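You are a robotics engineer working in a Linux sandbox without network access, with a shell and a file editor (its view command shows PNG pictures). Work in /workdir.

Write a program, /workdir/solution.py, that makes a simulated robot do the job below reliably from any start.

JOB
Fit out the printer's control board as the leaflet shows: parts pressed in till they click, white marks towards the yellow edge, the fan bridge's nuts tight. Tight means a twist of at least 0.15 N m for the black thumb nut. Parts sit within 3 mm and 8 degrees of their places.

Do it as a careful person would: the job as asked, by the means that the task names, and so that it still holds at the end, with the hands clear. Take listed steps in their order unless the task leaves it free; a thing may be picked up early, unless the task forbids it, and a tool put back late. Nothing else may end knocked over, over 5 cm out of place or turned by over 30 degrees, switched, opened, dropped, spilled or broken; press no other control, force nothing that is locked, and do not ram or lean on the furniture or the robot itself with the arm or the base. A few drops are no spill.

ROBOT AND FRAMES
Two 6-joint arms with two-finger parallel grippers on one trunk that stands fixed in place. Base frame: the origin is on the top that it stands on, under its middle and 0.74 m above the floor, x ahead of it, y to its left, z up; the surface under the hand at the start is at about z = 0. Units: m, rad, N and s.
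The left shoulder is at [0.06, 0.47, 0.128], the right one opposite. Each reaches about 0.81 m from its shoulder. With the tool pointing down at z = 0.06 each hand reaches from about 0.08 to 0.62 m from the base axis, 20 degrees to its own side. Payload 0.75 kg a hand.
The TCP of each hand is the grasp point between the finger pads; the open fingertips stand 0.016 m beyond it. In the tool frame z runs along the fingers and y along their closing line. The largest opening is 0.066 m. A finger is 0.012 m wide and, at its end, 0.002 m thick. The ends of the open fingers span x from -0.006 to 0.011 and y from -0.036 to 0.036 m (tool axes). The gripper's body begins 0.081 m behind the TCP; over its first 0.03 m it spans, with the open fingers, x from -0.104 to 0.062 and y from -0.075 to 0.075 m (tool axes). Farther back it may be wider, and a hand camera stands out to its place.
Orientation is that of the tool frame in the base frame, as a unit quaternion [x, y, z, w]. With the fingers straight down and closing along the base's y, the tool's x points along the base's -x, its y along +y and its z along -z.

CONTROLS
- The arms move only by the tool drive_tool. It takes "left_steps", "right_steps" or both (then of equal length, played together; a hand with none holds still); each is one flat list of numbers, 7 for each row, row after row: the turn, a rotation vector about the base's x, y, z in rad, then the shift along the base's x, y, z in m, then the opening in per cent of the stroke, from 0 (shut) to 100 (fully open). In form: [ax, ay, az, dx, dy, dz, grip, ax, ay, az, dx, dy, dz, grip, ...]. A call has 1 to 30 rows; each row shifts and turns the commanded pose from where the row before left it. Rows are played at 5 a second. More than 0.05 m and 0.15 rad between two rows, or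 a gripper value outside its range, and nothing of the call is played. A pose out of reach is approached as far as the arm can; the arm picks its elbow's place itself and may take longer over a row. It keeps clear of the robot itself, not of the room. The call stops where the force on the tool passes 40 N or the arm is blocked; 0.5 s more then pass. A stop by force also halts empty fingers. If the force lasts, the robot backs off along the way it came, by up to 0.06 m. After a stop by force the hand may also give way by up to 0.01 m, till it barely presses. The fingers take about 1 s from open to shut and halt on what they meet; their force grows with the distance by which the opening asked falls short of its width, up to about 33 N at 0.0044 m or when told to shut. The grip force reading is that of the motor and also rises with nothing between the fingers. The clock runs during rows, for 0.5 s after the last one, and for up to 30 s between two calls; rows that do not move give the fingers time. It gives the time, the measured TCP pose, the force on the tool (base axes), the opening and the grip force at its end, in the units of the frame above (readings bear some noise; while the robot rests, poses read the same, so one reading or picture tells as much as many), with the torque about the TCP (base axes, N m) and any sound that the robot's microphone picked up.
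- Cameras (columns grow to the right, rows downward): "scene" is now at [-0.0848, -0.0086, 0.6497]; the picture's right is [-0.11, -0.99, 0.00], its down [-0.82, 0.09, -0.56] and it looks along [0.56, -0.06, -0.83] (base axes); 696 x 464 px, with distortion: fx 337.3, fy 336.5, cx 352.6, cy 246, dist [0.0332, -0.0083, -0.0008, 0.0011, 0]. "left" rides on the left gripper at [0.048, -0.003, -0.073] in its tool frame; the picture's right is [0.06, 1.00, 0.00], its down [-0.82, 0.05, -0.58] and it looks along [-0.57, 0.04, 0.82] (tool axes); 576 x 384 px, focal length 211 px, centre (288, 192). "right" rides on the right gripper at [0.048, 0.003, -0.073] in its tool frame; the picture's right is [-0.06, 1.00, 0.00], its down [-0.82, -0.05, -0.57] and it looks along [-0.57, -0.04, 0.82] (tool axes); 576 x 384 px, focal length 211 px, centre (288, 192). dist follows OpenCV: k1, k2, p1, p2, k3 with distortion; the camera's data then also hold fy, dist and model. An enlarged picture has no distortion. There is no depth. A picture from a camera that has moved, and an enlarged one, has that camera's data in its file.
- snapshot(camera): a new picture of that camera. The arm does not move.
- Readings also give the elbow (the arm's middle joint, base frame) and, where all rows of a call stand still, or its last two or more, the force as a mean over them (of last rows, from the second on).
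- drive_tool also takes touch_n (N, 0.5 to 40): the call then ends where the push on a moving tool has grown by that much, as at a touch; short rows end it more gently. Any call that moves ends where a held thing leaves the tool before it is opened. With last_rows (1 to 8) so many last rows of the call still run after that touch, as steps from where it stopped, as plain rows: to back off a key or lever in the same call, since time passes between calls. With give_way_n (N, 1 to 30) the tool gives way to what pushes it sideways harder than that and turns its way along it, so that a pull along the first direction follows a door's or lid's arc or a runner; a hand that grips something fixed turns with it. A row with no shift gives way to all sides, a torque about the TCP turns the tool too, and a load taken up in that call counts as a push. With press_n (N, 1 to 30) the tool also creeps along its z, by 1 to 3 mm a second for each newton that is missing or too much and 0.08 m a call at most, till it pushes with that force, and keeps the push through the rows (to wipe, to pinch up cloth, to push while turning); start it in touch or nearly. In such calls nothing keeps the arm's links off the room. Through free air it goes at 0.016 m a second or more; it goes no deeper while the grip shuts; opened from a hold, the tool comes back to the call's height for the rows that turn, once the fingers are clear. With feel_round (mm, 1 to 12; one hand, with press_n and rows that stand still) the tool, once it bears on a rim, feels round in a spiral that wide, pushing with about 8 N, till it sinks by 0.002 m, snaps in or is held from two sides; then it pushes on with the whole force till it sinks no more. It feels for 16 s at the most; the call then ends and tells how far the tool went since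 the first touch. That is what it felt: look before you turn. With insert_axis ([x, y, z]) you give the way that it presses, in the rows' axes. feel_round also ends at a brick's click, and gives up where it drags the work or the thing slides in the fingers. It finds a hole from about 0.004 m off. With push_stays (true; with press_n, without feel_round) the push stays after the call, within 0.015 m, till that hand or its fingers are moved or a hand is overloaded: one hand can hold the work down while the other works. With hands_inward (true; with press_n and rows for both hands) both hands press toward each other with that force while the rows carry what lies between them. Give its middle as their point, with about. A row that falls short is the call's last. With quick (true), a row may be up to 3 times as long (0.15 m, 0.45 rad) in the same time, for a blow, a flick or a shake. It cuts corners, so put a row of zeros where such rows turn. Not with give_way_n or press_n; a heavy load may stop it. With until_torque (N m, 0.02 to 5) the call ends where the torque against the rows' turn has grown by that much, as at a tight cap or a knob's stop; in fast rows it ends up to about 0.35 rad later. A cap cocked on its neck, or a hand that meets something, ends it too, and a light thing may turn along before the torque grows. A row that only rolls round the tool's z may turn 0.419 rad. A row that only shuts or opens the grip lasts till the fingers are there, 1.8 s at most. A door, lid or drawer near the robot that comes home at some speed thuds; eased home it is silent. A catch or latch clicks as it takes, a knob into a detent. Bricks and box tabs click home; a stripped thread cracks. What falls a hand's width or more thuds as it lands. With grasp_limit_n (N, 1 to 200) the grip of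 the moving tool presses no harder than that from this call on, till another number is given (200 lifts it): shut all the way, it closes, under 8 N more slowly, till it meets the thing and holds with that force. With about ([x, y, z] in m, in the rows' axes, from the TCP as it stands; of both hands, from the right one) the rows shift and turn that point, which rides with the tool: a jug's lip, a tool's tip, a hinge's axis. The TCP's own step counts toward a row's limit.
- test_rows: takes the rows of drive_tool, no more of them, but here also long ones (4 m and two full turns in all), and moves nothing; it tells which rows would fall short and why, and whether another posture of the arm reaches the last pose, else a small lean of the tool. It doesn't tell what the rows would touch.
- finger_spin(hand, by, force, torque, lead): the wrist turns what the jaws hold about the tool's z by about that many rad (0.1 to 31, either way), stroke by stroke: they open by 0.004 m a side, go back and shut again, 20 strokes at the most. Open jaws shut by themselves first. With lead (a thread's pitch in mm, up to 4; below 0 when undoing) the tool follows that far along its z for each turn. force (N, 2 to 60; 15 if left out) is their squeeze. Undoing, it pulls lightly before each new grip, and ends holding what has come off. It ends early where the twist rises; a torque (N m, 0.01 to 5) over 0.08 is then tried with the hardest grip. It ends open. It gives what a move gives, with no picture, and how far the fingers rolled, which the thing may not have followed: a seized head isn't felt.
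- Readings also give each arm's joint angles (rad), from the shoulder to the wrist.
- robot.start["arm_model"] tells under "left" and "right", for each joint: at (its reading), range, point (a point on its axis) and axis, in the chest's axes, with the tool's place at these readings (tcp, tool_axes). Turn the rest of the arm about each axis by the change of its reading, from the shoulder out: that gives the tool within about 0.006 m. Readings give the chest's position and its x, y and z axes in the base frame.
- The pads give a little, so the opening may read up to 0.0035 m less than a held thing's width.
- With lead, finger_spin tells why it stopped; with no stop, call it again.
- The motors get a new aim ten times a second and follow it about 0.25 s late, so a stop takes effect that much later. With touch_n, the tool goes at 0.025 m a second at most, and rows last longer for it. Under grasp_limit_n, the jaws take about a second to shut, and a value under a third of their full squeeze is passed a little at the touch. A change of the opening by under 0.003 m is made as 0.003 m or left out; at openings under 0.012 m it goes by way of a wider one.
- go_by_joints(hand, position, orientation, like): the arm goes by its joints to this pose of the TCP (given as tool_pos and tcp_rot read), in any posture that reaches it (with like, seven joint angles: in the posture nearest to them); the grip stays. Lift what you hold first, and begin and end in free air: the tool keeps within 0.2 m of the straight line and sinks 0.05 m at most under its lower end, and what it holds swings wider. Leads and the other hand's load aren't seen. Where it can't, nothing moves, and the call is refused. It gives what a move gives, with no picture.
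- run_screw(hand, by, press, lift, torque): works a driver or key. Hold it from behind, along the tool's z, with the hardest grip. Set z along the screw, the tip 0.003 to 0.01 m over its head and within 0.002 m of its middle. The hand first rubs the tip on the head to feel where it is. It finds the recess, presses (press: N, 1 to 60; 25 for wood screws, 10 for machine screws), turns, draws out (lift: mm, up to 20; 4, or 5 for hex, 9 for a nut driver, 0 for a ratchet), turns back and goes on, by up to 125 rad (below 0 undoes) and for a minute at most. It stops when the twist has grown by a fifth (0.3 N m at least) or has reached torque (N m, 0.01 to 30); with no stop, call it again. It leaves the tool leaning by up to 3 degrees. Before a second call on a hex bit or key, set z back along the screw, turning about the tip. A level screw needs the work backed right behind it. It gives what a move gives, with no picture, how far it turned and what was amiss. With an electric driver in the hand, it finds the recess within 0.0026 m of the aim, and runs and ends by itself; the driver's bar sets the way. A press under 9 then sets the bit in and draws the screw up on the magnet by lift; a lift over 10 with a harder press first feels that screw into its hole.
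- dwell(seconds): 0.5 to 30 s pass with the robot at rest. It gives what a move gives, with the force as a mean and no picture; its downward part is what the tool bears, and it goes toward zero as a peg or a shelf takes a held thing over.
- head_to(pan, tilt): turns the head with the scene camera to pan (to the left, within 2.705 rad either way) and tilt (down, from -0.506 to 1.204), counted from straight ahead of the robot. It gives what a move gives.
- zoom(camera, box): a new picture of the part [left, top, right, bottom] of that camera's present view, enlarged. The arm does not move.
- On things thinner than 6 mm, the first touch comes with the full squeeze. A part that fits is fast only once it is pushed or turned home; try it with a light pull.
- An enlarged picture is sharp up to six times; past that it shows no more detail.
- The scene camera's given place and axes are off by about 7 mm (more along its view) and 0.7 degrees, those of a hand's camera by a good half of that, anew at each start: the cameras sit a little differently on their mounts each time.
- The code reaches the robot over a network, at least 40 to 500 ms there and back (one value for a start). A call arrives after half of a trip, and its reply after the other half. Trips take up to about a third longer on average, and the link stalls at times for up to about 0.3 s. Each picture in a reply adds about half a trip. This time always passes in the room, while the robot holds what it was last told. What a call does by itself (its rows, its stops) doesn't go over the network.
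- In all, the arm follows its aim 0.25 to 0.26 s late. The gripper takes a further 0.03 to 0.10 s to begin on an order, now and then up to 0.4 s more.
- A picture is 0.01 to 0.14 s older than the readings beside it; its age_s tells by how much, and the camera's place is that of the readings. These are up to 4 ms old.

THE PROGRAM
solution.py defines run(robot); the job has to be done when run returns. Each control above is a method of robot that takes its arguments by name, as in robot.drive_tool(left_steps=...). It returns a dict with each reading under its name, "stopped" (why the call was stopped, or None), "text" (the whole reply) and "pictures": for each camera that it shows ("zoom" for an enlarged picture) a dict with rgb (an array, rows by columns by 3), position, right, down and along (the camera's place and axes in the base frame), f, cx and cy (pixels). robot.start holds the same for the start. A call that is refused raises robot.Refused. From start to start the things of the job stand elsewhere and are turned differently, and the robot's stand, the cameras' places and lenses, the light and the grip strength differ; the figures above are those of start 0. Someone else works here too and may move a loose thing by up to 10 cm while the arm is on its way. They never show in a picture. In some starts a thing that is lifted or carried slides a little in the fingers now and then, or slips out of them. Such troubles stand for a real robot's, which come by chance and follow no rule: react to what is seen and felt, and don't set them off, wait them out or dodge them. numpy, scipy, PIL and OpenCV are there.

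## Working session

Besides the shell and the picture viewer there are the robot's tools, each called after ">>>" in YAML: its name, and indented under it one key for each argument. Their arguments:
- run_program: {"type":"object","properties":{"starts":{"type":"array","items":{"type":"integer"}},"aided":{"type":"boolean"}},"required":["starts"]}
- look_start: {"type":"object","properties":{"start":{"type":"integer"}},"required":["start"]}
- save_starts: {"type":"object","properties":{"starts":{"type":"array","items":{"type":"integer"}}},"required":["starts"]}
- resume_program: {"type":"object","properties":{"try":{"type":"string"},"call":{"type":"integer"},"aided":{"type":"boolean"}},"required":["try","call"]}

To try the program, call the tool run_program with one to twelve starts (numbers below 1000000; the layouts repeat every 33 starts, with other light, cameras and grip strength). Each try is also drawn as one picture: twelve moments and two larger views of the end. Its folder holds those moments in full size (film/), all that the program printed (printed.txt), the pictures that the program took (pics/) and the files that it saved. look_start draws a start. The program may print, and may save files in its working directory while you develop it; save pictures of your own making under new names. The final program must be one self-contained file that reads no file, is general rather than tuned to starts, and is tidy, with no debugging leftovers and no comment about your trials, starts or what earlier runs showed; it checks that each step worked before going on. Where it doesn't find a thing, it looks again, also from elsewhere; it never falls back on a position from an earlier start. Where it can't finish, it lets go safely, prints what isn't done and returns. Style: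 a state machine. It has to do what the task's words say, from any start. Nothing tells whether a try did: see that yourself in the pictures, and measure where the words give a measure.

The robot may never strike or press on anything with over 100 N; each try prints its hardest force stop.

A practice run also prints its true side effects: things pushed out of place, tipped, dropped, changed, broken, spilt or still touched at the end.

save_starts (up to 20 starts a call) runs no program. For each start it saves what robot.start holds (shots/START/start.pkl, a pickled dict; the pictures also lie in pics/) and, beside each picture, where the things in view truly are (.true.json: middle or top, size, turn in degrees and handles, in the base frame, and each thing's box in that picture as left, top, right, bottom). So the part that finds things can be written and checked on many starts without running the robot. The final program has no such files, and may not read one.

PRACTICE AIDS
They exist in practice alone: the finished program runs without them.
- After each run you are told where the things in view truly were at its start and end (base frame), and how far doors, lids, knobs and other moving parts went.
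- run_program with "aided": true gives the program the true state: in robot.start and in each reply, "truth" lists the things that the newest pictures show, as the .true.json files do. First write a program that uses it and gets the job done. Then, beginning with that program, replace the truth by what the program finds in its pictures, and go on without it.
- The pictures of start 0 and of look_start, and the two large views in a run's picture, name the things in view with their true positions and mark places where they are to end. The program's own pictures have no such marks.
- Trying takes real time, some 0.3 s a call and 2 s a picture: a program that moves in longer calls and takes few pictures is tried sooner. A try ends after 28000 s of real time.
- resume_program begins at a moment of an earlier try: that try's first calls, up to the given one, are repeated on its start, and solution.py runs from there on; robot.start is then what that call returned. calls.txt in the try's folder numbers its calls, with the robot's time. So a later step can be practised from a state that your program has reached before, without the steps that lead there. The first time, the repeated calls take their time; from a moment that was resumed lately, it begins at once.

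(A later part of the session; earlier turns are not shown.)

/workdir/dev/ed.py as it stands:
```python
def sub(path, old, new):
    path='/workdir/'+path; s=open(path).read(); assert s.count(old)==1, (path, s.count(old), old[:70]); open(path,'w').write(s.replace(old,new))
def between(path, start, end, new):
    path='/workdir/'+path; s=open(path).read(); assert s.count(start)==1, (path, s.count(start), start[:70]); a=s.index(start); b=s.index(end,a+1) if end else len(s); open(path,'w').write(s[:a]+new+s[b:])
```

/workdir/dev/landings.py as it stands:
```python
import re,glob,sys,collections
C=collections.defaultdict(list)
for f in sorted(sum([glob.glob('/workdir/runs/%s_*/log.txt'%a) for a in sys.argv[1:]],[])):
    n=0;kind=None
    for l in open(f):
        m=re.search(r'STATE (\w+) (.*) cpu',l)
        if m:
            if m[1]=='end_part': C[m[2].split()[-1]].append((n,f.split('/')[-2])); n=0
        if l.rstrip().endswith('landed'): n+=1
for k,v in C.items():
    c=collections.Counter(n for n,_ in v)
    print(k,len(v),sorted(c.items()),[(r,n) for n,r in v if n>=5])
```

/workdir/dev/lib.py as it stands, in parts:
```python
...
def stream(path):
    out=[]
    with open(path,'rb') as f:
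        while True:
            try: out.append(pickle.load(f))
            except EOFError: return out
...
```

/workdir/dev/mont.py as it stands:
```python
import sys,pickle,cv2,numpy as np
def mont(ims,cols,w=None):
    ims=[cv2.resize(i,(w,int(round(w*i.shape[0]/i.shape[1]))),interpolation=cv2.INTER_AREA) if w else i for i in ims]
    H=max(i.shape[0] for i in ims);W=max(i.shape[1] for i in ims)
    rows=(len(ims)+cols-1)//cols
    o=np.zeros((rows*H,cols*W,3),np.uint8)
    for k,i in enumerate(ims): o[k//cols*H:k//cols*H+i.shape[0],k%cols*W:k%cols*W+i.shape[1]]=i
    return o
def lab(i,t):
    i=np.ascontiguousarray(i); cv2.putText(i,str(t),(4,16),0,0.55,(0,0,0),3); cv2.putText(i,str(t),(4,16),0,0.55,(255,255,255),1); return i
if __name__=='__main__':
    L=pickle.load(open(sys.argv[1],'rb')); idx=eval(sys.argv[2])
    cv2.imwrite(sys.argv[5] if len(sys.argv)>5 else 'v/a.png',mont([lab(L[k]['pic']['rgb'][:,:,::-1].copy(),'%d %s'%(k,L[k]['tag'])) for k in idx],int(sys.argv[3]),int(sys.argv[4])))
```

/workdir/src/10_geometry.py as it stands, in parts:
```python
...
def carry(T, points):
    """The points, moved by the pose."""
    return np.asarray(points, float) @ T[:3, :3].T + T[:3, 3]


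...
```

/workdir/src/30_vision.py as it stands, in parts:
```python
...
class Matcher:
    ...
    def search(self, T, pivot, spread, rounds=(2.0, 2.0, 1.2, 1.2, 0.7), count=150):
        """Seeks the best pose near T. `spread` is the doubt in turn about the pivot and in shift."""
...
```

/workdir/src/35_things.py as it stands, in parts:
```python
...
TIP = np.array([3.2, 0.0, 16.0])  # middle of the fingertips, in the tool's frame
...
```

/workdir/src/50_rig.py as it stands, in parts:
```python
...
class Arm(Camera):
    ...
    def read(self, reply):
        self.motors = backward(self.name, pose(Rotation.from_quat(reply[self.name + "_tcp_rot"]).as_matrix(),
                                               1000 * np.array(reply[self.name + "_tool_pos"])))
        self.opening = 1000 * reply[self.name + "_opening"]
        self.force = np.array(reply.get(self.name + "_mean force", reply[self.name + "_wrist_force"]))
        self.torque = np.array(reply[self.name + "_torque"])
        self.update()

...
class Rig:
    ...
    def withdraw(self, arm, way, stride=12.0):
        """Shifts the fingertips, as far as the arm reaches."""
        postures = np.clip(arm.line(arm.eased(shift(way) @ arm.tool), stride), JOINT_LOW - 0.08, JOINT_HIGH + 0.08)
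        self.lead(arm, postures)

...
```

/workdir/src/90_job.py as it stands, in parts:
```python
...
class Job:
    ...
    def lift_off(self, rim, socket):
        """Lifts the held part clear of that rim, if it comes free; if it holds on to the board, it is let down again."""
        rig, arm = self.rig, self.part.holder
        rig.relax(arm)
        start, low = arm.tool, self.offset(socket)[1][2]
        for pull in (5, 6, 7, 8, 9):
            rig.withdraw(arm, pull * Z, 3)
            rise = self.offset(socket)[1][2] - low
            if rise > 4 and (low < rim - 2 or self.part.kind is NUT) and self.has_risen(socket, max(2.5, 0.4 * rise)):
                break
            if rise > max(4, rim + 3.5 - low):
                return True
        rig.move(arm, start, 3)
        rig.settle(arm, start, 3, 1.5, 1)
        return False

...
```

```bash
cd /workdir && cat dev/debug.py | head -150; grep -m5 -n "STATE" runs/044_start88/log.txt; grep -c "STATE check " runs/044_start88/log.txt
```

```text
# development aids, appended to the program
import pickle as _pickle, time as _time, sys as _sys
_sys.path.insert(0,'/workdir/dev')
np.set_printoptions(precision=2,suppress=True,linewidth=170)
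_LOG=open('log.txt','w',buffering=1); _CLOCK=[0.0,0]
_VERBOSE=[False]; _LAST=[]; _PIC=[]
def say(*a): print('[%4.0f #%d]'%tuple(_CLOCK),*a,file=_LOG)
def _wrap(cls,name,after=None,before=None):
    f=getattr(cls,name)
    def g(self,*a,**k):
        if before: before(self,*a,**k)
        r=f(self,*a,**k)
        if after: after(r,self,*a,**k)
        return r
    setattr(cls,name,g)
def _called(r,self,control,**k):
    _CLOCK[0]=r['clock']; _CLOCK[1]+=1
    if 'truth' in r: TRUTH[:]=r['truth']
    extra=[l for l in r['text'].split('\n') if not l.startswith(('clock','left_','right_','chest','head pan','left joints','right joints','truth','stops so far'))]
    if r['stopped'] or extra: say('   reply',control,r['stopped'],' | '.join(extra)[:400])
    _pickle.dump(dict(n=_CLOCK[1],control=control,args=k,clock=r['clock'],stopped=r['stopped'],arms={a.name:dict(motors=a.motors,joints=a.joints,aim=a.aim,tool=a.tool,force=a.force,torque=np.array(r[a.name+'_torque']),opening=a.opening) for a in self.arms}),_CALLS); _CALLS.flush()
TRUTH=[]; _CALLS=open('calls.pkl','wb')
_wrap(Rig,'call',_called)
_wrap(Rig,'ask',lambda r,s,c,**k: c in('zoom','snapshot') and 'heard' in r['text'] and say('   reply',c,[l for l in r['text'].split('\n') if 'heard' in l]))
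_SNAPS=[0]; _wrap(Rig,'ask',lambda r,s,c,**k: _SNAPS.__setitem__(0,_SNAPS[0]+sum(l.count('snap')-l.count('pop') for l in re.findall('heard.*',r['text']))))
def _developed(P,self,shot):
    _CLOCK[1]+=1; P.number=_CLOCK[1]; P.white=self.white; P.cam=self.name; _PIC[:]=[P]
_wrap(Camera,'develop',_developed)
def _name(shape):
    for k,v in globals().items():
        for o in (v.values() if isinstance(v,dict) else v if isinstance(v,list) else [v]):
            if o is shape: return k
            if isinstance(o,Kind) and o.shape is shape: return o.name
    return 'other'
def _tracked(fit,self,T,spread,pivot=None,*a,**k):
    P=self.picture; pv=self.shape.middle if pivot is None else pivot; g=twice(T).T@gap(T,fit.pose,pv); sd=np.sqrt(np.diag(fit.covariance))
    if _VERBOSE[0]: say('   track',getattr(P,'cam',''),getattr(P,'number',''),_name(self.shape),'e %.2f c %.2f seen %.0f'%(fit.edges,fit.colour,fit.seen),'moved',g[:3]/DEG,g[3:],'sd',sd[:3]/DEG,sd[3:])
    _LAST[:]=[fit,self]
_wrap(Matcher,'track',_tracked)
# state saving for resumed runs
def _known():
    out={}
    for k,v in globals().items():
        for n,o in (v.items() if isinstance(v,dict) else enumerate(v) if isinstance(v,list) else [(None,v)]):
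            if k.startswith('_'): continue
            if isinstance(o,(Kind,Shape)): out[(k,n)]=o
            if isinstance(o,Kind):
                for j,g in enumerate(o.grips): out[(k,n,j)]=g
    for k,v in globals().items():
        if isinstance(v,type) and v.__module__==Shape.__module__ : out[('class',k)]=v
    return out
def save(b,tag):
    known={id(o):k for k,o in _known().items()}; rb=(b.bench if hasattr(b,'bench') else b).rig.robot; known[id(rb)]='robot'
    class Pk(_pickle.Pickler):
        def persistent_id(self,o): return known.get(id(o))
        def reducer_override(self,o):
            if isinstance(o,Picture): return (type(o),(o.rgb[:1,:1],o.focal,o.centre,o.camera),{'size':o.size})
            if isinstance(o,Planner): return (type(o),(o.bench,o.kind,o.seat[:3,3]))
            return NotImplemented
    with open('state_%s.pkl'%tag,'wb') as f: Pk(f).dump((b,SAG,list(_CLOCK),list(TRUTH)))
    say('saved',tag)
def load(robot,path):
    known=_known(); known['robot']=robot
    class Up(_pickle.Unpickler):
        def persistent_load(self,k): return known[k]
    b,sag,clock,truth=Up(open('/workdir/runs/'+path,'rb')).load(); SAG[:]=sag; _CLOCK[:]=clock; TRUTH[:]=truth
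    for a in getattr(b,'rig').arms:
        if not hasattr(a,'command'): a.command=forward(a.name,a.motors)[:3,:3]
    return b
_PICS=open('pics.pkl','wb')
def keep(P,tag,**k): _pickle.dump(dict(tag=tag,n=P.number,cam=P.cam,white=P.white,focal=P.focal,centre=P.centre,camera=P.camera,jpg=cv2.imencode('.jpg',np.clip(P.rgb*P.white+0.5,0,255).astype('u1'),[1,97,cv2.IMWRITE_JPEG_SAMPLING_FACTOR,cv2.IMWRITE_JPEG_SAMPLING_FACTOR_444])[1],**k),_PICS); _PICS.flush()
def report(b):
    c=b.calibration; sd=np.sqrt(np.diag(c.covariance)); u=np.r_[[1/DEG]*3,1,1,1]
    say('board',c.board[:3,3],turn_vector(c.board[:3,:3])/DEG,'sd',sd[c.slots['board']]*u)
    for a in b.rig.arms: say(a.name,a.offsets/DEG,'sd',sd[c.slots[a.name+' joints']]/DEG,'mount',a.mount[:3,3],'sd',sd[c.slots[a.name]]*u,a.white)

def _hid(h): return [(s.solids,p) for s,p in h]
def _watch(f):
    def g(self,camera,part,angle,distance,picture=None,astray=np.eye(4)):
        before=part.pose; cov=part.covariance; fits=[]; tr=Matcher.track
        def t(m,*a,**k): r=tr(m,*a,**k); fits.append(r); return r
        Matcher.track=t
        try: r=f(self,camera,part,angle,distance,picture,astray)
        finally: Matcher.track=tr
        fit=min(fits,key=lambda q:np.abs(camera.pose@q.pose-part.pose).sum()); P=picture or _PIC[0]; flip=angle_between(before,part.pose)>2.5 and part.kind.flip is not None
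        b=before@part.kind.flip if flip else before; m=part.kind.shape.middle; ray=unit(part.middle-camera.pose[:3,3]); own=ray@part.pose[:3,:3]
        d=gap(b,part.pose if r else camera.pose@fit.pose,m); raw=gap(part.pose,camera.pose@fit.pose,m)
        say('  watch',camera.name,part.kind.name,'OK' if r else 'BAD','e %.2f c %.2f seen %.0f sure %.0f'%(fit.edges,fit.colour,fit.seen,part.sure),'FLIP'*flip,'turned %.1f side %.1f depth %.1f (raw %+.1f %.1fdeg) sd %.1f'%(norm(d[:3])/DEG,norm(d[3:]-ray*(d[3:]@ray)),d[3:]@ray,raw[3:]@ray,norm(raw[:3])/DEG,np.sqrt(own@part.covariance[3:,3:]@own)))
        keep(P,'watch' if r else 'BAD',T=inverse(camera.pose)@part.pose if r else fit.pose,kind=part.kind.name,prior=inverse(camera.pose)@before,cov=cov,doubt=(angle,distance),hidden=_hid(self.covers(camera,part,astray)))
        return r
    return g
Bench.watch=_watch(Bench.watch)
def _ground(f):
    def g(self,part):
        h=self.height(part); f(self,part); say('  afloat %.1f -> %.1f'%(h,self.height(part)))
    return g
Bench.ground=_ground(Bench.ground)
def _compared(r,s,part,taker):
    fit,m=_LAST; E=inverse(part.holder.pose)@taker.tool; d=gap(np.eye(4),inverse(E)@fit.pose,TIP)
    say('  hands e %.2f seen %.0f'%(fit.edges,fit.seen),d[:3]/DEG,d[3:],'sd',np.sqrt(np.diag(fit.covariance))[3:]); keep(m.picture,'hands',T=fit.pose,prior=E,opening=taker.opening,kind='hand',hidden=_hid(m.hidden))
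_wrap(Bench,'compare_hands',_compared)
_wrap(Calibration,'surprise',lambda r,s,c,fit,p:say('  board view',c.name,'e %.2f c %.2f seen %.0f surprise %.1f'%(fit.edges,fit.colour,fit.seen,r)))
def _locate(f):
    def g(picture,kind,near,hidden):
        fit=f(picture,kind,near,hidden); T=picture.camera@fit.pose
        say('  locate',kind.name,'e %.2f c %.2f seen %.0f score %.0f'%(fit.edges,fit.colour,fit.seen,fit.score),carry(T,kind.shape.middle),'tilt %.0f'%(np.arccos(T[2,2])/DEG))
        keep(picture,'locate' if fit.good else 'no',T=fit.pose,kind=kind.name,near=near,hidden=_hid(hidden)); return fit
    return g
locate=_locate(locate)
def _state(name):
    f=getattr(Job,name)
    def g(self):
        if name=='begin_part': save(self,str(len(self.bench.fitted)))
        if name in ('insert','lay_bridge','start_nut','tighten'): save(self,name+str(len(self.bench.fitted)))
        say('STATE',name,self.todo[0][0].name if self.todo else '','cpu %.0f'%_time.process_time())
        try: return f(self)
        except Trouble as t: say('TROUBLE',t); raise
        except FAULTS: import traceback; say('TROUBLE FAULT',traceback.format_exc()); print('FAULT'); raise
    g.__name__=name; setattr(Job,name,g)
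for _n in 'calibrate locate_bridge begin_part find pick inspect hand_over insert release check press recover give_up finish lay_bridge check_bridge start_nut screw tighten check_nut check_again put_down'.split():
    if hasattr(Job,_n): _state(_n)
_wrap(Finder,'examine',before=lambda s,spot:say(' examine',spot))
_wrap(Finder,'examine_bridge',lambda r,s,spot:(say(' bridge',spot,'e %.2f c %.2f'%(_LAST[0].edges,_LAST[0].colour),r and r.middle),keep(_PIC[0],'bridge',T=inverse(_PIC[0].camera)@r.pose if r else _LAST[0].pose,kind=BRIDGE.name)))
_wrap(Finder,'look_around',lambda r,s,t:(say(' look around',t),keep(_PIC[0],'around')))
_wrap(Finder,'survey',lambda r,s:say(' survey',' '.join('%s(%.0f,%.0f):%.0f'%(q.colour,*q.at[:2],q.area) for q in s.bench.spots)))
_COST=[0]; _wrap(Planner,'onward',lambda r,*a:_COST.__setitem__(0,r[0]))
def _g(g): return 'None' if g is None else 'z %s y %s tip %s w %.1f c %.2f'%(g.tool[:3,2],g.tool[:3,1],carry(g.tool,TIP),g.width,g.cost)
_wrap(Planner,'first_grasp',lambda r,s,part:say(' first grasp',r[0].name,_g(r[1]),'lean %.0f slant %.0f'%(lean(part.pose@r[1].tool)/DEG,r[1].slant/DEG)))
_wrap(Job,'inspect',lambda r,s:say(' next grasp (%.1f)'%_COST[0],_g(s.grasp),'| held',_g(s.planner.hold(s.part)[0])))
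Job.inspect.__name__='inspect'
_wrap(Planner,'meeting',lambda r,s,part,g:say(' meeting',forward(part.holder.name,r)[:3,3],r))
_wrap(Rig,'set_grip',lambda r,s,arm,o,**k:say('  grip',arm.name,'%.1f -> %.1f'%(o,arm.opening)))
_wrap(Rig,'settle',lambda r,s,arm,goal,across=0,along=0,tries=0,points=(TIP,):say('  settled',r,twice(goal).T@gap(goal,arm.tool,np.mean(points,0))*np.r_[[1/DEG]*3,1,1,1]))
_SOCKET=[]
def _sighted(S,s,*a):
    _SOCKET[:]=[S,s]; t,a=s.offset(S); fit=_LAST[0]; d=gap(s.bench.board@s.seat,S)
    say('  sight e %.2f seen %.0f'%(fit.edges,fit.seen),'board off',d[:3]/DEG,d[3:],'=> turn',t/DEG,'end',a); keep(_LAST[1].picture,'board',T=fit.pose,kind='board',hidden=_hid(_LAST[1].hidden))
_wrap(Job,'sight',_sighted)
def _pushed(r,s,arm,point,forces,sways=None):
    e=''
    if _SOCKET and _SOCKET[1].part is not None and _SOCKET[1].part.holder is arm: t,a=_SOCKET[1].offset(_SOCKET[0]); e='turn %s end %s'%(t/DEG,a)
    say('  push %.0f'%norm(forces[-1]),'F',arm.force,e or carry(arm.tool,TIP),'open %.1f'%arm.opening)
_wrap(Rig,'push',_pushed)
_wrap(Job,'see_placed',lambda r,s,*a:say('  placed e %.2f'%_LAST[0].edges,s.offset(r)[0]/DEG,s.offset(r)[1],'board',s.bench.board[:2,3]))
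_wrap(Rig,'roll',lambda r,s,arm,angle,*a,**k:say('  roll %.2f'%angle,r,'q6 %.2f T %.2f'%(arm.motors[5],arm.torque[2]),'F',arm.force,'tcp',arm.tool[:3,3],'lean %.1f'%(lean(arm.tool)/DEG),'elbow %.2f'%arm.joints[2]))
_TW=[0]; _wrap(Rig,'wind',lambda r,s,arm,a:say('  wobble %.1f'%(norm(arm.tool[:3,2]-_TW[0])/DEG)),lambda s,arm,a:_TW.__setitem__(0,arm.tool[:3,2]))
def _deadline(s,*a,**k):
    if _CLOCK[0]>DEADLINE[0]: raise SystemExit('deadline')
DEADLINE=[3600]; _wrap(Rig,'relax',before=_deadline); _wrap(Room,'travel',before=_deadline)
_wrap(Job,'lift_off',lambda r,s,rim,S:say('  lifted',r,s.offset(S)[1]))
1:[   6 #2] STATE calibrate blue driver cpu 0
19:[  83 #49] STATE locate_bridge blue driver cpu 6
22:[  90 #51] STATE begin_part blue driver cpu 6
23:[  90 #51] STATE find blue driver cpu 6
35:[ 110 #62] STATE pick blue driver cpu 8
18
```

```bash
cd /workdir && sed -n '/def watch/,/^    def [a-z_]*(/p' src/70_survey.py; sed -n '/^class Part/,/^class Bench/p' src/70_survey.py
```

```text
    def watch(self, camera, part, angle, distance, picture=None, astray=np.eye(4)):
        """Looks at a part that may have moved by so much, and brings its pose up to date.

        Returns the share of its edges that were seen; nought, if it was not made out."""
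        shape = part.kind.shape
        if picture is None:
            picture = camera.close_up(around(part.middle, shape.radius + 2 * distance))
        expected = inverse(camera.pose) @ part.pose
        matcher = Matcher(picture, shape, carry(expected, shape.middle), self.covers(camera, part, astray), 8 + 2 * distance)
        swing = part.swing * min(0.15, 4 / shape.radius)
        fit = matcher.track(expected, doubt(angle, distance))
        spread = np.linalg.cholesky(doubt(angle, distance) ** 2 + np.outer(swing, swing) / 2)
        for share, enough in ((1, 0.7), (2.2, 0.58)):
            if part.holder is not None and fit.edges < enough:
                swung = max((matcher.track(expected @ nudge(side * share * swing, shape.middle), spread, tries=1) for side in (-1, 1)),
                            key=lambda other: other.score)
                fit = swung if swung.score > fit.score + 15 * share else fit
        for ribs in (-12 * DEG, 12 * DEG) if part.kind is NUT and fit.edges < 0.58 else ():
            turned = matcher.track(fit.pose @ pose(spin(2, ribs)), doubt(0.04, 1.0), tries=1)
            if turned.score > fit.score + 15:
                fit, expected = turned, expected @ pose(spin(2, gap(np.eye(4), inverse(expected) @ turned.pose)[2]))
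        if part.kind.flip is not None and part.sure < 150 and fit.fair:
            flipped = matcher.track(fit.pose @ part.kind.flip, doubt(0.03, 0.7), tries=1)
            part.sure += fit.score - flipped.score
            if part.sure < 0:
                part.flip()
                fit, expected = flipped, expected @ part.kind.flip
        if not fit.fair:
            return 0.0
        still = fit.weighed(expected, part.covariance + doubt(0.2 * angle, 0.2 * distance) ** 2, shape.middle)
        moved = max((fit.weighed(expected, part.covariance + doubt(share * angle, share * distance) ** 2 + np.outer(swing, swing), shape.middle)
                     for share in (0.3, 2.0)), key=lambda outcome: outcome[2])
        if moved[2] > still[2] + 2:
            seen, part.covariance, _ = moved
        elif camera is part.holder:  # a look from the same side tells nothing new of the distance
            seen, part.covariance, _ = fit.weighed(expected, part.covariance + doubt(0.2 * angle, 0.2 * distance) ** 2, shape.middle, 0.04)
        else:
            seen, part.covariance, _ = still
        part.pose = camera.pose @ seen
        return fit.edges

    def ground(self, part):
class Part:
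    kind: Kind
    place: np.ndarray       # its pose in the base frame or, while it is held, in the tool's
    covariance: np.ndarray  # of that pose, in its own axes about its middle
    holder: Arm = None
    sure: float = 0.0       # evidence that it is this way round, and not flipped

    @property
    def pose(self):
        return self.place if self.holder is None else self.holder.tool @ self.place

    @pose.setter
    def pose(self, value):
        self.place = value if self.holder is None else inverse(self.holder.tool) @ value

    @property
    def middle(self):
        return carry(self.pose, self.kind.shape.middle)

    @property
    def swing(self):
        """Its move, in its own axes, when it swings by one rad between the fingers that hold it."""
        tool = inverse(self.place)
        move = np.r_[tool[:3, 1], np.cross(tool[:3, 1], self.kind.shape.middle - carry(tool, TIP - 3 * Z))]
        return move * (self.holder is not None)

    def loosen(self, angle, distance):
        """Allows for its having moved by so much."""
        self.covariance = self.covariance + doubt(angle, distance) ** 2

    def flip(self):
        axes = twice(self.kind.flip)
        self.place, self.covariance, self.sure = self.place @ self.kind.flip, axes.T @ self.covariance @ axes, -self.sure

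    def pinch(self, arm, place):
        """An arm has taken it; the fingers have centred it and turned it into their line."""
        kept = twice(place).T @ np.diag([0, 1, 0, 1, 0, 1]) @ twice(place)
        self.place, self.covariance, self.holder, arm.load = place, kept @ self.covariance @ kept.T, arm, self
        self.loosen(2 * DEG, 0.5)


class Bench:
```

```bash
cd /workdir && sed -i "s/if m\[1\]=='end_part': C\[m\[2\].split()\[-1\]\].append((n,f.split('\/')\[-2\])); n=0/if m[1]=='begin_part' or m[1]=='finish':\n                if kind: C[kind].append((n,f.split('\/')[-2]))\n                n=0; kind=m[2].split()[-1] if m[2].split() else None/" dev/landings.py && python3 dev/landings.py 040 041 042 044; for r in runs/04[0124]_*; do cat $r/printed.txt; done | sed -E 's/(blue|gold|red|green|orange|yellow) //; s/row [0-9]+ \((left|right) hand\)//; s/ at [0-9]+ N.*//' | sort | uniq -c | sort -rn | head -50
```

```text
driver 160 [(1, 138), (2, 14), (3, 5), (4, 1), (5, 2)] [('041_start67', 5), ('041_start68', 5)]
processor 32 [(1, 30), (2, 2)] []
module 32 [(1, 24), (2, 4), (3, 1), (4, 1), (6, 1), (8, 1)] [('044_start88', 6), ('044_start90', 8)]
stick 32 [(1, 21), (2, 9), (3, 1), (9, 1)] [('042_start85', 9)]
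relay 64 [(1, 58), (2, 2), (3, 1), (5, 1), (8, 2)] [('041_start70', 8), ('042_start82', 5), ('044_start88', 8)]
fuse 96 [(1, 96)] []
block 128 [(1, 108), (2, 8), (3, 7), (4, 1), (5, 1), (7, 1), (8, 2)] [('041_start72', 8), ('041_start74', 5), ('044_start87', 7), ('044_start94', 8)]
bridge 32 [(1, 22), (2, 6), (3, 1), (4, 2), (5, 1)] [('044_start91', 5)]
nut 63 [(1, 53), (2, 5), (3, 2), (4, 1), (7, 1), (8, 1)] [('040_start64', 7), ('044_start87', 8)]
     20 put_down: the thumb nut had to be set down
     19 screw: the fingers missed the nut
      7 insert: a pose is out of reach
      6 pick: the driver is not where it was
      6 hand_over: the terminal block is not as it was
      5 put_down: the driver had to be set down
      5 pick: the processor is not as it was
      5 hand_over: stopped in : the held thing left the tool; the commanded pose is now the measuone
      5 check: the driver does not sit home
      4 pick: a fingertip meets something on its way to the fuse
      3 put_down: the fuse had to be set down
      3 pick: the terminal block was missed
      3 pick: the fuse was missed
      2 start_nut: stopped in : the force on the tool passed its limit
      2 screw: the nut is off its stud
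      2 put_down: the processor had to be set down
      2 put_down: the fan bridge had to be set down
      2 pick: the wireless module is not as it was
      2 pick: the terminal block is not as it was
      2 pick: the driver is not as it was
      2 inspect: the thumb nut has slipped out
      2 inspect: the terminal block has slipped out
      2 inspect: the fuse has slipped out
      2 insert: the terminal block does not go in
      2 insert: the relay does not go in
      2 hand_over: the thumb nut is not as it was
      2 hand_over: the relay is not as it was
      2 check: the wireless module does not sit home
      1 start_nut: the nut does not find its stud
      1 put_down: the relay had to be set down
      1 put_down: stopped in : the held thing left the tool; the commanded pose is now the measuone
      1 pick: the wireless module is not where it was
      1 pick: the thumb nut is not as it was
      1 pick: the relay is not where it was
      1 pick: the processor is not where it was
      1 pick: the fuse is not where it was
      1 pick: the fan bridge is not where it was
      1 pick: the driver was missed
      1 pick: stopped in : the held thing left the tool; the commanded pose is now the measuone
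      1 pick: a fingertip meets something on its way to the thumb nut
      1 lay_bridge: stopped in : the held thing left the tool; the commanded pose is now the measuone
      1 inspect: the wireless module has slipped out
      1 inspect: the relay has slipped out
      1 inspect: the fan bridge has slipped out
      1 inspect: the driver has slipped out
      1 insert: the wireless module does not go in
      1 insert: stopped in : the held thing left the tool; the commanded pose is now the measuone
      1 insert: drive_tool was refused: row 1 steps farther than a row can; nothing moved
      1 hand_over: the stick is not as it was
      1 hand_over: the processor is not as it was
```

```bash
cd /workdir && python3 - <<'E'
exec(open('dev/ed.py').read())
sub('src/90_job.py','''        for pull in (5, 6, 7, 8, 9):
            rig.withdraw(arm, pull * Z, 3)
''','''        for pull in (5, 6, 7, 8, 9):
            if rig.latched:
                break
            rig.withdraw(arm, pull * Z, 3)
''')
sub('src/90_job.py','''"""Lifts the held part clear of that rim, if it comes free; if it holds on to the board, it is let down again."""''','''"""Lifts the held part clear of that rim, if it comes free; if it clicks or holds on to the board, it is let down again."""''')
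E
for r in 92 94 90 88; do echo == $r; grep -n -E "force on the tool" runs/044_start$r/log.txt | cut -c1-120; done; grep -n "does not" runs/044_*/log.txt | cut -c1-140
```

```text
== 92
1014:[1781 #1171]    reply drive_tool stopped in row 2 (left hand): the force on the tool passed its limit at 40 N (the 
1015:[1781 #1171] TROUBLE stopped in row 2 (left hand): the force on the tool passed its limit at 40 N (the readings are
== 94
620:[1155 #709]    reply drive_tool stopped in row 1 (right hand): the force on the tool passed its limit at 53 N (the r
== 90
364:[ 758 #459]    reply drive_tool stopped in row 3 (right hand): the force on the tool passed its limit at 40 N (the r
379:[ 782 #480]    reply drive_tool stopped in row 3 (right hand): the force on the tool passed its limit at 41 N (the r
== 88
458:[ 894 #581]    reply drive_tool stopped in row 3 (left hand): the force on the tool passed its limit at 40 N (the re
runs/044_start87/log.txt:1150:[1904 #1346] TROUBLE the nut does not find its stud
runs/044_start88/log.txt:648:[1237 #852] TROUBLE the relay does not go in
runs/044_start88/log.txt:738:[1409 #955] TROUBLE the other hand does not see the red fuse
runs/044_start90/log.txt:414:[ 840 #529] TROUBLE the wireless module does not go in
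runs/044_start91/log.txt:111:[ 282 #146] TROUBLE the blue driver does not sit home
runs/044_start94/log.txt:913:[1705 #1082] TROUBLE the orange terminal block does not go in
```

```bash
cd /workdir && f(){ sed -n "$2,$3p" runs/044_start$1/log.txt | sed -E 's/ +/ /g; s/\[ /[/g' | cut -c1-190; echo; }; f 92 1000 1020; f 94 610 626; f 90 335 430
```

```text
[1751 #1141] saved start_nut19
[1751 #1141] STATE start_nut thumb nut cpu 72
[1757 #1144] watch left thumb nut OK e 0.59 c 0.99 seen 188 sure 230 turned 0.1 side 0.0 depth 0.0 (raw +0.1 0.3deg) sd 0.9
[1757 #1145] sight e 0.80 seen 458 board off [-0.47 -0.97 0.01] [0.67 0.46 0.64] => turn [-0.89 -0.18 -0.06] end [-0.67 0.48 16.4 ]
[1762 #1149] settled True [-0.04 0.31 0.24 0.41 0.32 0.16]
[1767 #1154] push 4 F [0.06 0.21 9.27] turn [0.13 0.07 0.11] end [-0.37 0.57 7.14] open 22.4
[1767 #1154] landed
[1767 #1155] watch left thumb nut OK e 0.56 c 0.98 seen 184 sure 230 turned 0.5 side 0.5 depth -0.3 (raw +0.3 0.5deg) sd 0.9
[1767 #1156] sight e 0.80 seen 438 board off [-0.38 -1. 0.06] [0.21 0.68 0.5 ] => turn [-0.18 0.34 0.13] end [-0.23 1.36 7.37]
[1771 #1161] risen False by -0.0 of 18.3 e 0.79
[1771 #1161] lifted True [0.17 0.73 18.28]
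[1771 #1162] watch left thumb nut OK e 0.55 c 0.98 seen 184 sure 230 turned 0.2 side 0.2 depth -0.0 (raw +0.2 0.3deg) sd 0.9
[1771 #1163] sight e 0.82 seen 456 board off [-0.22 -0.96 0.37] [-0.86 0.8 0.32] => turn [-0.62 0.33 -0.59] end [-1.17 3.63 18.33]
[1780 #1170] settled False [-0.02 0.12 -0.23 -0.62 -0.9 -0.97]
[1781 #1171] reply drive_tool stopped in row 2 (left hand): the force on the tool passed its limit at 40 N (the readings are from after the stop); the commanded pose is now the measured one 
[1781 #1171] TROUBLE stopped in row 2 (left hand): the force on the tool passed its limit at 40 N (the readings are from after the stop); the commanded pose is now the measured one
[1781 #1171] STATE recover thumb nut cpu 74
[1788 #1176] board now [335.67 0.14 63.26] [0.11 -0.11 0.47]
[1788 #1176] STATE put_down thumb nut cpu 75
[1798 #1179] settled True [0.49 0.07 -0.07 0.54 -1.2 0.75]
[1800 #1181] grip left 32.6 -> 32.4

[1134 #700] sits [-0.34 -0.79 0.4 ] [0.74 0.41 -0.7 ]
[1136 #701] saved 12
[1136 #701] STATE begin_part yellow fuse cpu 51
[1136 #701] STATE find yellow fuse cpu 51
[1136 #701] STATE pick yellow fuse cpu 51
[1136 #701] first grasp right z [0. 1. 0.] y [-1. 0. 0.] tip [0. 1.7 6.28] w 19.0 c 1.04 lean 2 slant 0
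[1150 #705] watch right yellow fuse OK e 0.72 c 0.98 seen 137 sure 0 turned 0.5 side 0.2 depth -0.1 (raw -0.0 0.4deg) sd 1.1
[1150 #705] afloat 3.2 -> 1.6
[1150 #705] settled True [0.06 0.5 0.21 0.23 0.95 -1.75]
[1153 #707] settled True [-0.07 -0.02 0.12 0.24 0.16 0.12]
[1155 #709] reply drive_tool stopped in row 1 (right hand): the force on the tool passed its limit at 53 N (the readings are from after the stop); the commanded pose is now the measured one 
[1155 #709] grip right 0.0 -> 25.7
[1156 #710] grip right 31.0 -> 30.7
[1157 #711] TROUBLE the yellow fuse was missed
[1157 #711] STATE recover yellow fuse cpu 51
[1159 #713] STATE find yellow fuse cpu 51
[1161 #715] look around [116.7 -293.43 10. ]

[709 #416] push 14 F [2.21 7.49 18.15] turn [-0.69 -0.72 0.53] end [-0.03 -1.83 -5.98] open 19.2
[710 #417] push 18 F [1.22 7.91 22.98] turn [-0.86 -0.56 0.63] end [-0.12 -1.91 -6.19] open 19.2
[712 #418] push 22 F [3.6 12.14 25.46] turn [-1.52 -1.14 1.21] end [-0.17 -2.56 -7.17] open 19.5
[716 #422] risen False by -0.2 of -2.1 e 0.89
[718 #424] risen False by -0.4 of 1.8 e 0.88
[720 #426] risen False by -0.6 of 10.2 e 0.88
[720 #426] lifted True [-0.11 -6.12 10.22]
[720 #427] watch right wireless module OK e 0.57 c 0.98 seen 160 sure 184 turned 13.4 side 0.3 depth -1.6 (raw +0.1 0.8deg) sd 0.6
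[720 #427] sight e 0.89 seen 442 board off [-0.1 -0.03 -0.06] [0.03 -0.03 -1.2 ] => turn [10.59 -0.57 0.89] end [0.02 -3.6 12.51]
[726 #431] settled True [0.18 -0.17 0.03 -0.36 -0.6 -0.71]
[733 #437] push 4 F [1.06 1.73 9.18] turn [-0.09 -0.24 -0.06] end [0.24 -0.11 -4.84] open 19.2
[733 #437] landed
[733 #438] watch right wireless module OK e 0.58 c 0.98 seen 157 sure 184 turned 6.3 side 0.1 depth -1.1 (raw -0.2 0.1deg) sd 0.6
[733 #438] sight e 0.88 seen 373 board off [-0.16 -0.02 -0.06] [-0.09 0.07 -0.71] => turn [6.28 -0.18 -0.05] end [0.29 0.89 -4.2 ]
[735 #439] push 9 F [0.27 1.07 13.6 ] turn [-0.32 -0.68 -0.04] end [-0.06 -2.06 -7.3 ] open 19.2
[739 #443] risen False by 0.0 of -1.1 e 0.86
[741 #445] risen False by -0.2 of 5.0 e 0.86
[741 #445] lifted True [0.28 -3.65 5.02]
[741 #446] watch right wireless module OK e 0.52 c 0.96 seen 171 sure 184 turned 11.0 side 0.6 depth -1.8 (raw -0.0 0.3deg) sd 0.5
[741 #446] sight e 0.84 seen 531 board off [-0.3 -0.14 0.05] [-0.25 0.05 -1.11] => turn [10.46 0.09 0.41] end [0.37 -2.01 7.41]
[745 #448] settled True [0.06 -0.2 -0.03 0.48 0.26 0.28]
[751 #453] push 4 F [1.1 0.35 9.28] turn [0.36 0.24 -0.44] end [0.24 -1.03 -5.28] open 19.2
[751 #453] landed
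[751 #454] watch right wireless module OK e 0.59 c 0.93 seen 163 sure 184 turned 8.9 side 0.9 depth -1.5 (raw -0.3 0.2deg) sd 0.5
[751 #454] sight e 0.83 seen 440 board off [-0.31 0.01 0.03] [-0.17 -0.15 -0.95] => turn [9.24 0.1 -0.36] end [0.19 0.48 -3.63]
[753 #455] push 9 F [1.37 -0.42 15.72] turn [1.18 0.28 -0.81] end [-0.01 -0.61 -4.47] open 19.5
[754 #456] push 14 F [-0.91 -6.64 24.78] turn [1.92 1.56 -0.84] end [-0.02 -0.47 -4.77] open 19.5
[756 #457] push 18 F [-2.03 -8.88 28.37] turn [1.92 1.56 -0.84] end [-0.02 -0.38 -4.87] open 19.5
[757 #458] push 22 F [-2.55 -10.97 32.52] turn [1.74 1.7 -0.95] end [-0.17 -0.44 -4.66] open 19.5
[758 #459] reply drive_tool stopped in row 3 (right hand): the force on the tool passed its limit at 40 N (the readings are from after the stop); the commanded pose is now the measured one s
[758 #459] push 25 F [-1.91 -9.84 37.26] turn [1.84 1.64 -0.86] end [-0.15 -0.5 -4.26] open 19.5
[761 #462] risen False by -0.0 of 1.1 e 0.83
[763 #464] risen False by -0.1 of 3.0 e 0.83
[765 #466] risen False by 0.1 of 9.2 e 0.84
[765 #466] lifted True [-0.5 -1.45 9.16]
[765 #467] watch right wireless module OK e 0.54 c 0.89 seen 176 sure 184 turned 7.5 side 0.9 depth -1.2 (raw -0.2 0.4deg) sd 0.5
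[765 #467] sight e 0.86 seen 588 board off [-0.44 -0.07 -0.02] [-0.45 -1.28 -1.09] => turn [8.91 1.78 -1.39] end [-0.07 0.79 10.86]
[769 #469] settled True [0.24 -0.24 -0.11 0.32 0.2 -0.53]
[777 #476] push 4 F [-0.87 -1.71 17.63] turn [0.82 0.26 -0.3 ] end [0.19 -0.62 -2.96] open 19.2
[777 #476] landed
[777 #477] watch right wireless module OK e 0.52 c 0.95 seen 148 sure 184 turned 0.1 side 0.1 depth -0.0 (raw +0.1 0.8deg) sd 0.5
[777 #477] sight e 0.79 seen 490 board off [-0.29 -0. -0.04] [-0.17 -1.14 -1.17] => turn [0.64 0.16 -0.25] end [-0.14 -0.82 -2.75]
[779 #478] push 9 F [-2.89 -7.14 26.2 ] turn [1.09 0.8 -0.68] end [-0.16 -0.73 -2.8 ] open 19.2
[781 #479] push 14 F [-1.86 -6.92 34.33] turn [1.74 1.26 -0.9 ] end [-0.1 -0.59 -2.88] open 19.2
[782 #480] reply drive_tool stopped in row 3 (right hand): the force on the tool passed its limit at 41 N (the readings are from after the stop); the commanded pose is now the measured one s
[782 #480] push 18 F [-6.28 -15.43 35.81] turn [1.9 1.62 -1.42] end [-0.21 -0.6 -2.33] open 19.2
[786 #483] lifted True [-0.38 0.44 5.17]
[786 #484] watch right wireless module OK e 0.67 c 0.91 seen 175 sure 184 turned 0.1 side 0.1 depth -0.0 (raw +0.0 0.0deg) sd 0.5
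[786 #484] sight e 0.81 seen 560 board off [-0.39 0.02 -0.06] [-0.29 1.2 -1.07] => turn [1.82 1.87 -1.08] end [-0.21 -1.88 5.06]
[790 #487] settled True [0.06 -0.11 0.11 0.02 0.15 0.37]
[795 #491] push 4 F [1.58 0.69 14.3 ] turn [0.46 0.29 -0.54] end [0. 0.02 -0.97] open 19.2
[795 #491] landed
[795 #492] watch right wireless module OK e 0.63 c 0.91 seen 176 sure 184 turned 2.3 side 0.4 depth -0.3 (raw -0.0 0.2deg) sd 0.5
[795 #492] sight e 0.79 seen 490 board off [-0.33 -0.05 0.06] [-0.2 1.65 -0.94] => turn [2.74 0.2 -0.69] end [-0.04 -0.08 -0.64]
[797 #493] push 9 F [-2.86 -8.9 20.38] turn [1.7 0.61 -1.48] end [-0.08 -0.27 -1.49] open 19.2
[798 #494] push 14 F [-3.9 -12.29 26.56] turn [1.72 0.74 -1.61] end [-0.02 -0.16 -1.58] open 19.2
[800 #495] push 18 F [-5.28 -14.79 32.76] turn [1.71 1.11 -2.06] end [0.17 0.26 -1.64] open 19.2
[804 #498] lifted True [0.74 2.51 5.87]
[804 #499] watch right wireless module OK e 0.63 c 0.88 seen 156 sure 184 turned 2.6 side 0.4 depth -0.1 (raw -0.0 0.4deg) sd 0.5
[804 #499] sight e 0.81 seen 531 board off [-0.34 -0. -0.06] [-0.3 -1.94 -1.24] => turn [4.51 0.61 -2.63] end [0.82 6.24 6.59]
[811 #505] settled True [0.3 -0.02 0.05 -0.67 -0.56 -0.28]
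[816 #509] push 4 F [2.75 1.42 16.92] turn [0.64 0.47 0.01] end [0.77 -0.34 1.16] open 19.2
[816 #509] landed
[816 #510] watch right wireless module OK e 0.60 c 0.87 seen 157 sure 184 turned 0.2 side 0.0 depth -0.0 (raw +0.0 0.3deg) sd 0.5
[816 #510] sight e 0.77 seen 502 board off [-0.32 0.02 -0.12] [-0.08 -1.58 -1.11] => turn [0.74 0.35 0.1 ] end [0.53 -0.67 1.03]
[818 #511] push 9 F [-0.66 -6.33 21.44] turn [1.41 0.89 -0.84] end [0.45 -0.44 0.42] open 19.2
[820 #512] push 14 F [-0.04 -5.59 28.79] turn [1.93 1.59 -1.33] end [0.18 0.44 -0.19] open 19.2
[821 #513] push 18 F [-5.45 -14.93 31.88] turn [1.9 1.56 -1.4 ] end [0.09 0.73 -0.29] open 19.2
[825 #516] lifted True [-1.2 1.07 7.32]
[825 #517] watch right wireless module OK e 0.64 c 0.88 seen 177 sure 184 turned 6.1 side 0.4 depth 0.6 (raw +0.0 0.2deg) sd 0.8
[825 #517] sight e 0.80 seen 579 board off [-0.39 0.02 -0.14] [-0.16 2.7 -1.21] => turn [-4.19 0.78 -1.53] end [-1. -4.64 7.44]
[827 #518] settled True [-0.15 0.17 -0.01 0.1 -0.45 0.13]
[833 #523] push 4 F [-1.3 -3.69 17.08] turn [0.33 -0.12 -0.5 ] end [-0. 0.48 0.27] open 19.2
[833 #523] landed
[833 #524] watch right wireless module OK e 0.65 c 0.91 seen 173 sure 184 turned 0.4 side 0.1 depth -0.0 (raw +0.1 0.3deg) sd 0.8
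[833 #524] sight e 0.77 seen 474 board off [-0.41 -0.06 -0.03] [-0.1 2.52 -1.16] => turn [0.64 -0.35 -0.53] end [0.01 0.67 0.29]
[835 #525] push 9 F [-3.61 -8.93 21.41] turn [1.24 0.25 -1.13] end [0.07 0.87 0.27] open 19.2
[836 #526] push 14 F [-3.86 -9.57 31.48] turn [1.63 0.89 -1.56] end [0.11 1.02 0.34] open 19.2
[840 #529] lifted True [0.11 0.76 7.79]
[840 #529] TROUBLE the wireless module does not go in
[840 #529] STATE recover wireless module cpu 37
[844 #532] STATE inspect wireless module cpu 37
[844 #533] watch right wireless module OK e 0.81 c 0.94 seen 176 sure 184 turned 0.5 side 0.0 depth -0.2 (raw -0.5 0.0deg) sd 1.9
[844 #533] next grasp (4.6) z [0. 0. 1.] y [0. -1. 0.] tip [0. 0. 4.7] w 25.8 c 3.27 | held z [-0.03 -0.57 -0.82] y [1. 0. -0.04] tip [-0.03 -10.26 -2.54] w 20.4 c 0.00
[844 #533] STATE hand_over wireless module cpu 37
[844 #533] meeting [183.23 90.2 184.52] [1.18 0.3 1.66 1.22 0.56 2.36]
[856 #537] watch right wireless module OK e 0.67 c 0.83 seen 180 sure 184 turned 0.0 side 0.1 depth -0.0 (raw -0.0 0.0deg) sd 1.7
[856 #537] hands e 0.59 seen 103 [0.04 -0.06 -0.35] [-2.2 -0.14 1.14] sd [0.22 1.57 1.32]
[856 #538] watch left wireless module OK e 0.72 c 0.85 seen 341 sure 184 turned 0.5 side 3.5 depth 1.5 (raw -0.9 0.3deg) sd 0.6
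[859 #539] settled True [0.02 -0.04 0.25 -0.55 0.19 0. ]
[862 #541] settled True [-0.02 -0.22 -0.34 -0.13 0.12 0.62]
[863 #542] grip left 0.0 -> 24.8
[864 #543] grip right 29.4 -> 29.3
[866 #544] STATE inspect wireless module cpu 38
[866 #545] watch left wireless module OK e 0.79 c 0.68 seen 371 sure 184 turned 0.7 side 0.4 depth -0.1 (raw -0.7 0.0deg) sd 0.8
[866 #545] next grasp (2.5) z [0. -0. -1.] y [1. 0. 0.] tip [0. -0. 1.] w 20.6 c 1.02 | held z [0.01 0.01 1. ] y [-0. -1. 0.01] tip [0.06 0.05 5.66] w 26.0 c 0.00
```

```bash
cd /tmp && cat > /tmp/e3.py <<'E'
exec(open('/workdir/dev/lib.py').read())
L=stream('/workdir/runs/044_start94/calls.pkl')
for d in L:
    if 704<=d['n']<=712:
        a=d['arms']['right']; print(d['n'],d['control'],len(d['args'].get('right_steps',[]))//7,'tip',carry(a['tool'],TIP),'F',a['force'],'T',a['torque'],'open %.1f'%a['opening'],'q',a['motors'],'aim-q',(a['aim']-a['motors'])*1000)
import re
# all stops by force across runs
for f in sorted(glob.glob('/workdir/runs/04[0-4]_*/log.txt')):
    lines=open(f).read().split('\n')
    for k,l in enumerate(lines):
        m=re.search(r'reply.*limit at (\d+) N',l)
        if m and int(m[1])>43:
            st=[x for x in lines[:k] if 'STATE' in x][-1]
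            print(f.split('/')[-2],m[1],st[:60],'|',lines[k+1][:70])
E
python3 /tmp/e3.py
```

```text
704 drive_tool 6 tip [ 113.96 -293.34   18.09] F [-1.   1.4  2.8] T [-0.04  0.03 -0.03] open 27.7 q [ 1.25 -0.35  2.63  0.03  0.87 -1.53] aim-q [ -26.93 -142.54  -95.01   13.75  231.71  -23.74]
706 drive_tool 5 tip [ 113.13 -292.17    2.65] F [-0.1  0.8  2. ] T [-0.09 -0.02  0.06] open 27.7 q [ 1.25 -0.29  2.65  0.05  0.8  -1.55] aim-q [  6.94 -51.88 -16.8  -19.35  75.36  22.46]
707 drive_tool 2 tip [ 113.77 -292.28    1.24] F [-1.6  1.   1.5] T [-0.11  0.04  0.03] open 27.7 q [ 1.24 -0.29  2.66  0.05  0.79 -1.55] aim-q [1.01 0.49 3.62 2.7  4.29 1.48]
708 drive_tool 2 tip [ 113.77 -291.95    0.34] F [-1.4 -6.  25.5] T [-0.55  0.06 -0.01] open 28.7 q [ 1.24 -0.28  2.66  0.05  0.78 -1.55] aim-q [-2.53  3.11  3.76  1.97  3.65 -1.81]
709 drive_tool 1 tip [ 112.93 -292.94    0.53] F [-2.87 -7.72 29.88] T [ 0.1  -0.06  0.03] open 25.7 q [ 1.25 -0.29  2.66  0.05  0.79 -1.54] aim-q [ -5.38   8.05   4.68   3.82  -7.83 -16.28]
710 drive_tool 1 tip [ 112.61 -293.27    0.43] F [-0.06  0.58  0.59] T [-0.08  0.01  0.02] open 30.7 q [ 1.25 -0.29  2.66  0.05  0.79 -1.53] aim-q [ -6.69   7.62   4.55   4.2   -9.16 -19.83]
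711 drive_tool 5 tip [ 113.95 -295.7    47.37] F [ 0.1  0.6 -2.3] T [ 0.09 -0.01 -0.01] open 30.7 q [ 1.24 -0.44  2.57  0.03  1.03 -1.51] aim-q [  -2.37  157.53   88.68   20.72 -247.97  -45.76]
712 drive_tool 0 tip [ 114.15 -295.59   47.57] F [ 0.8  0.9 -2.6] T [0.01 0.04 0.03] open 30.7 q [ 1.24 -0.44  2.57  0.03  1.03 -1.51] aim-q [-1.45 -6.19 -4.6  -2.94  2.2   5.06]
042_start75 46 [1252 #744] STATE pick yellow fuse cpu 62 | [1270 #752]   grip right 0.0 -> 25.1
044_start94 53 [1136 #701] STATE pick yellow fuse cpu 51 | [1155 #709]   grip right 0.0 -> 25.7
```

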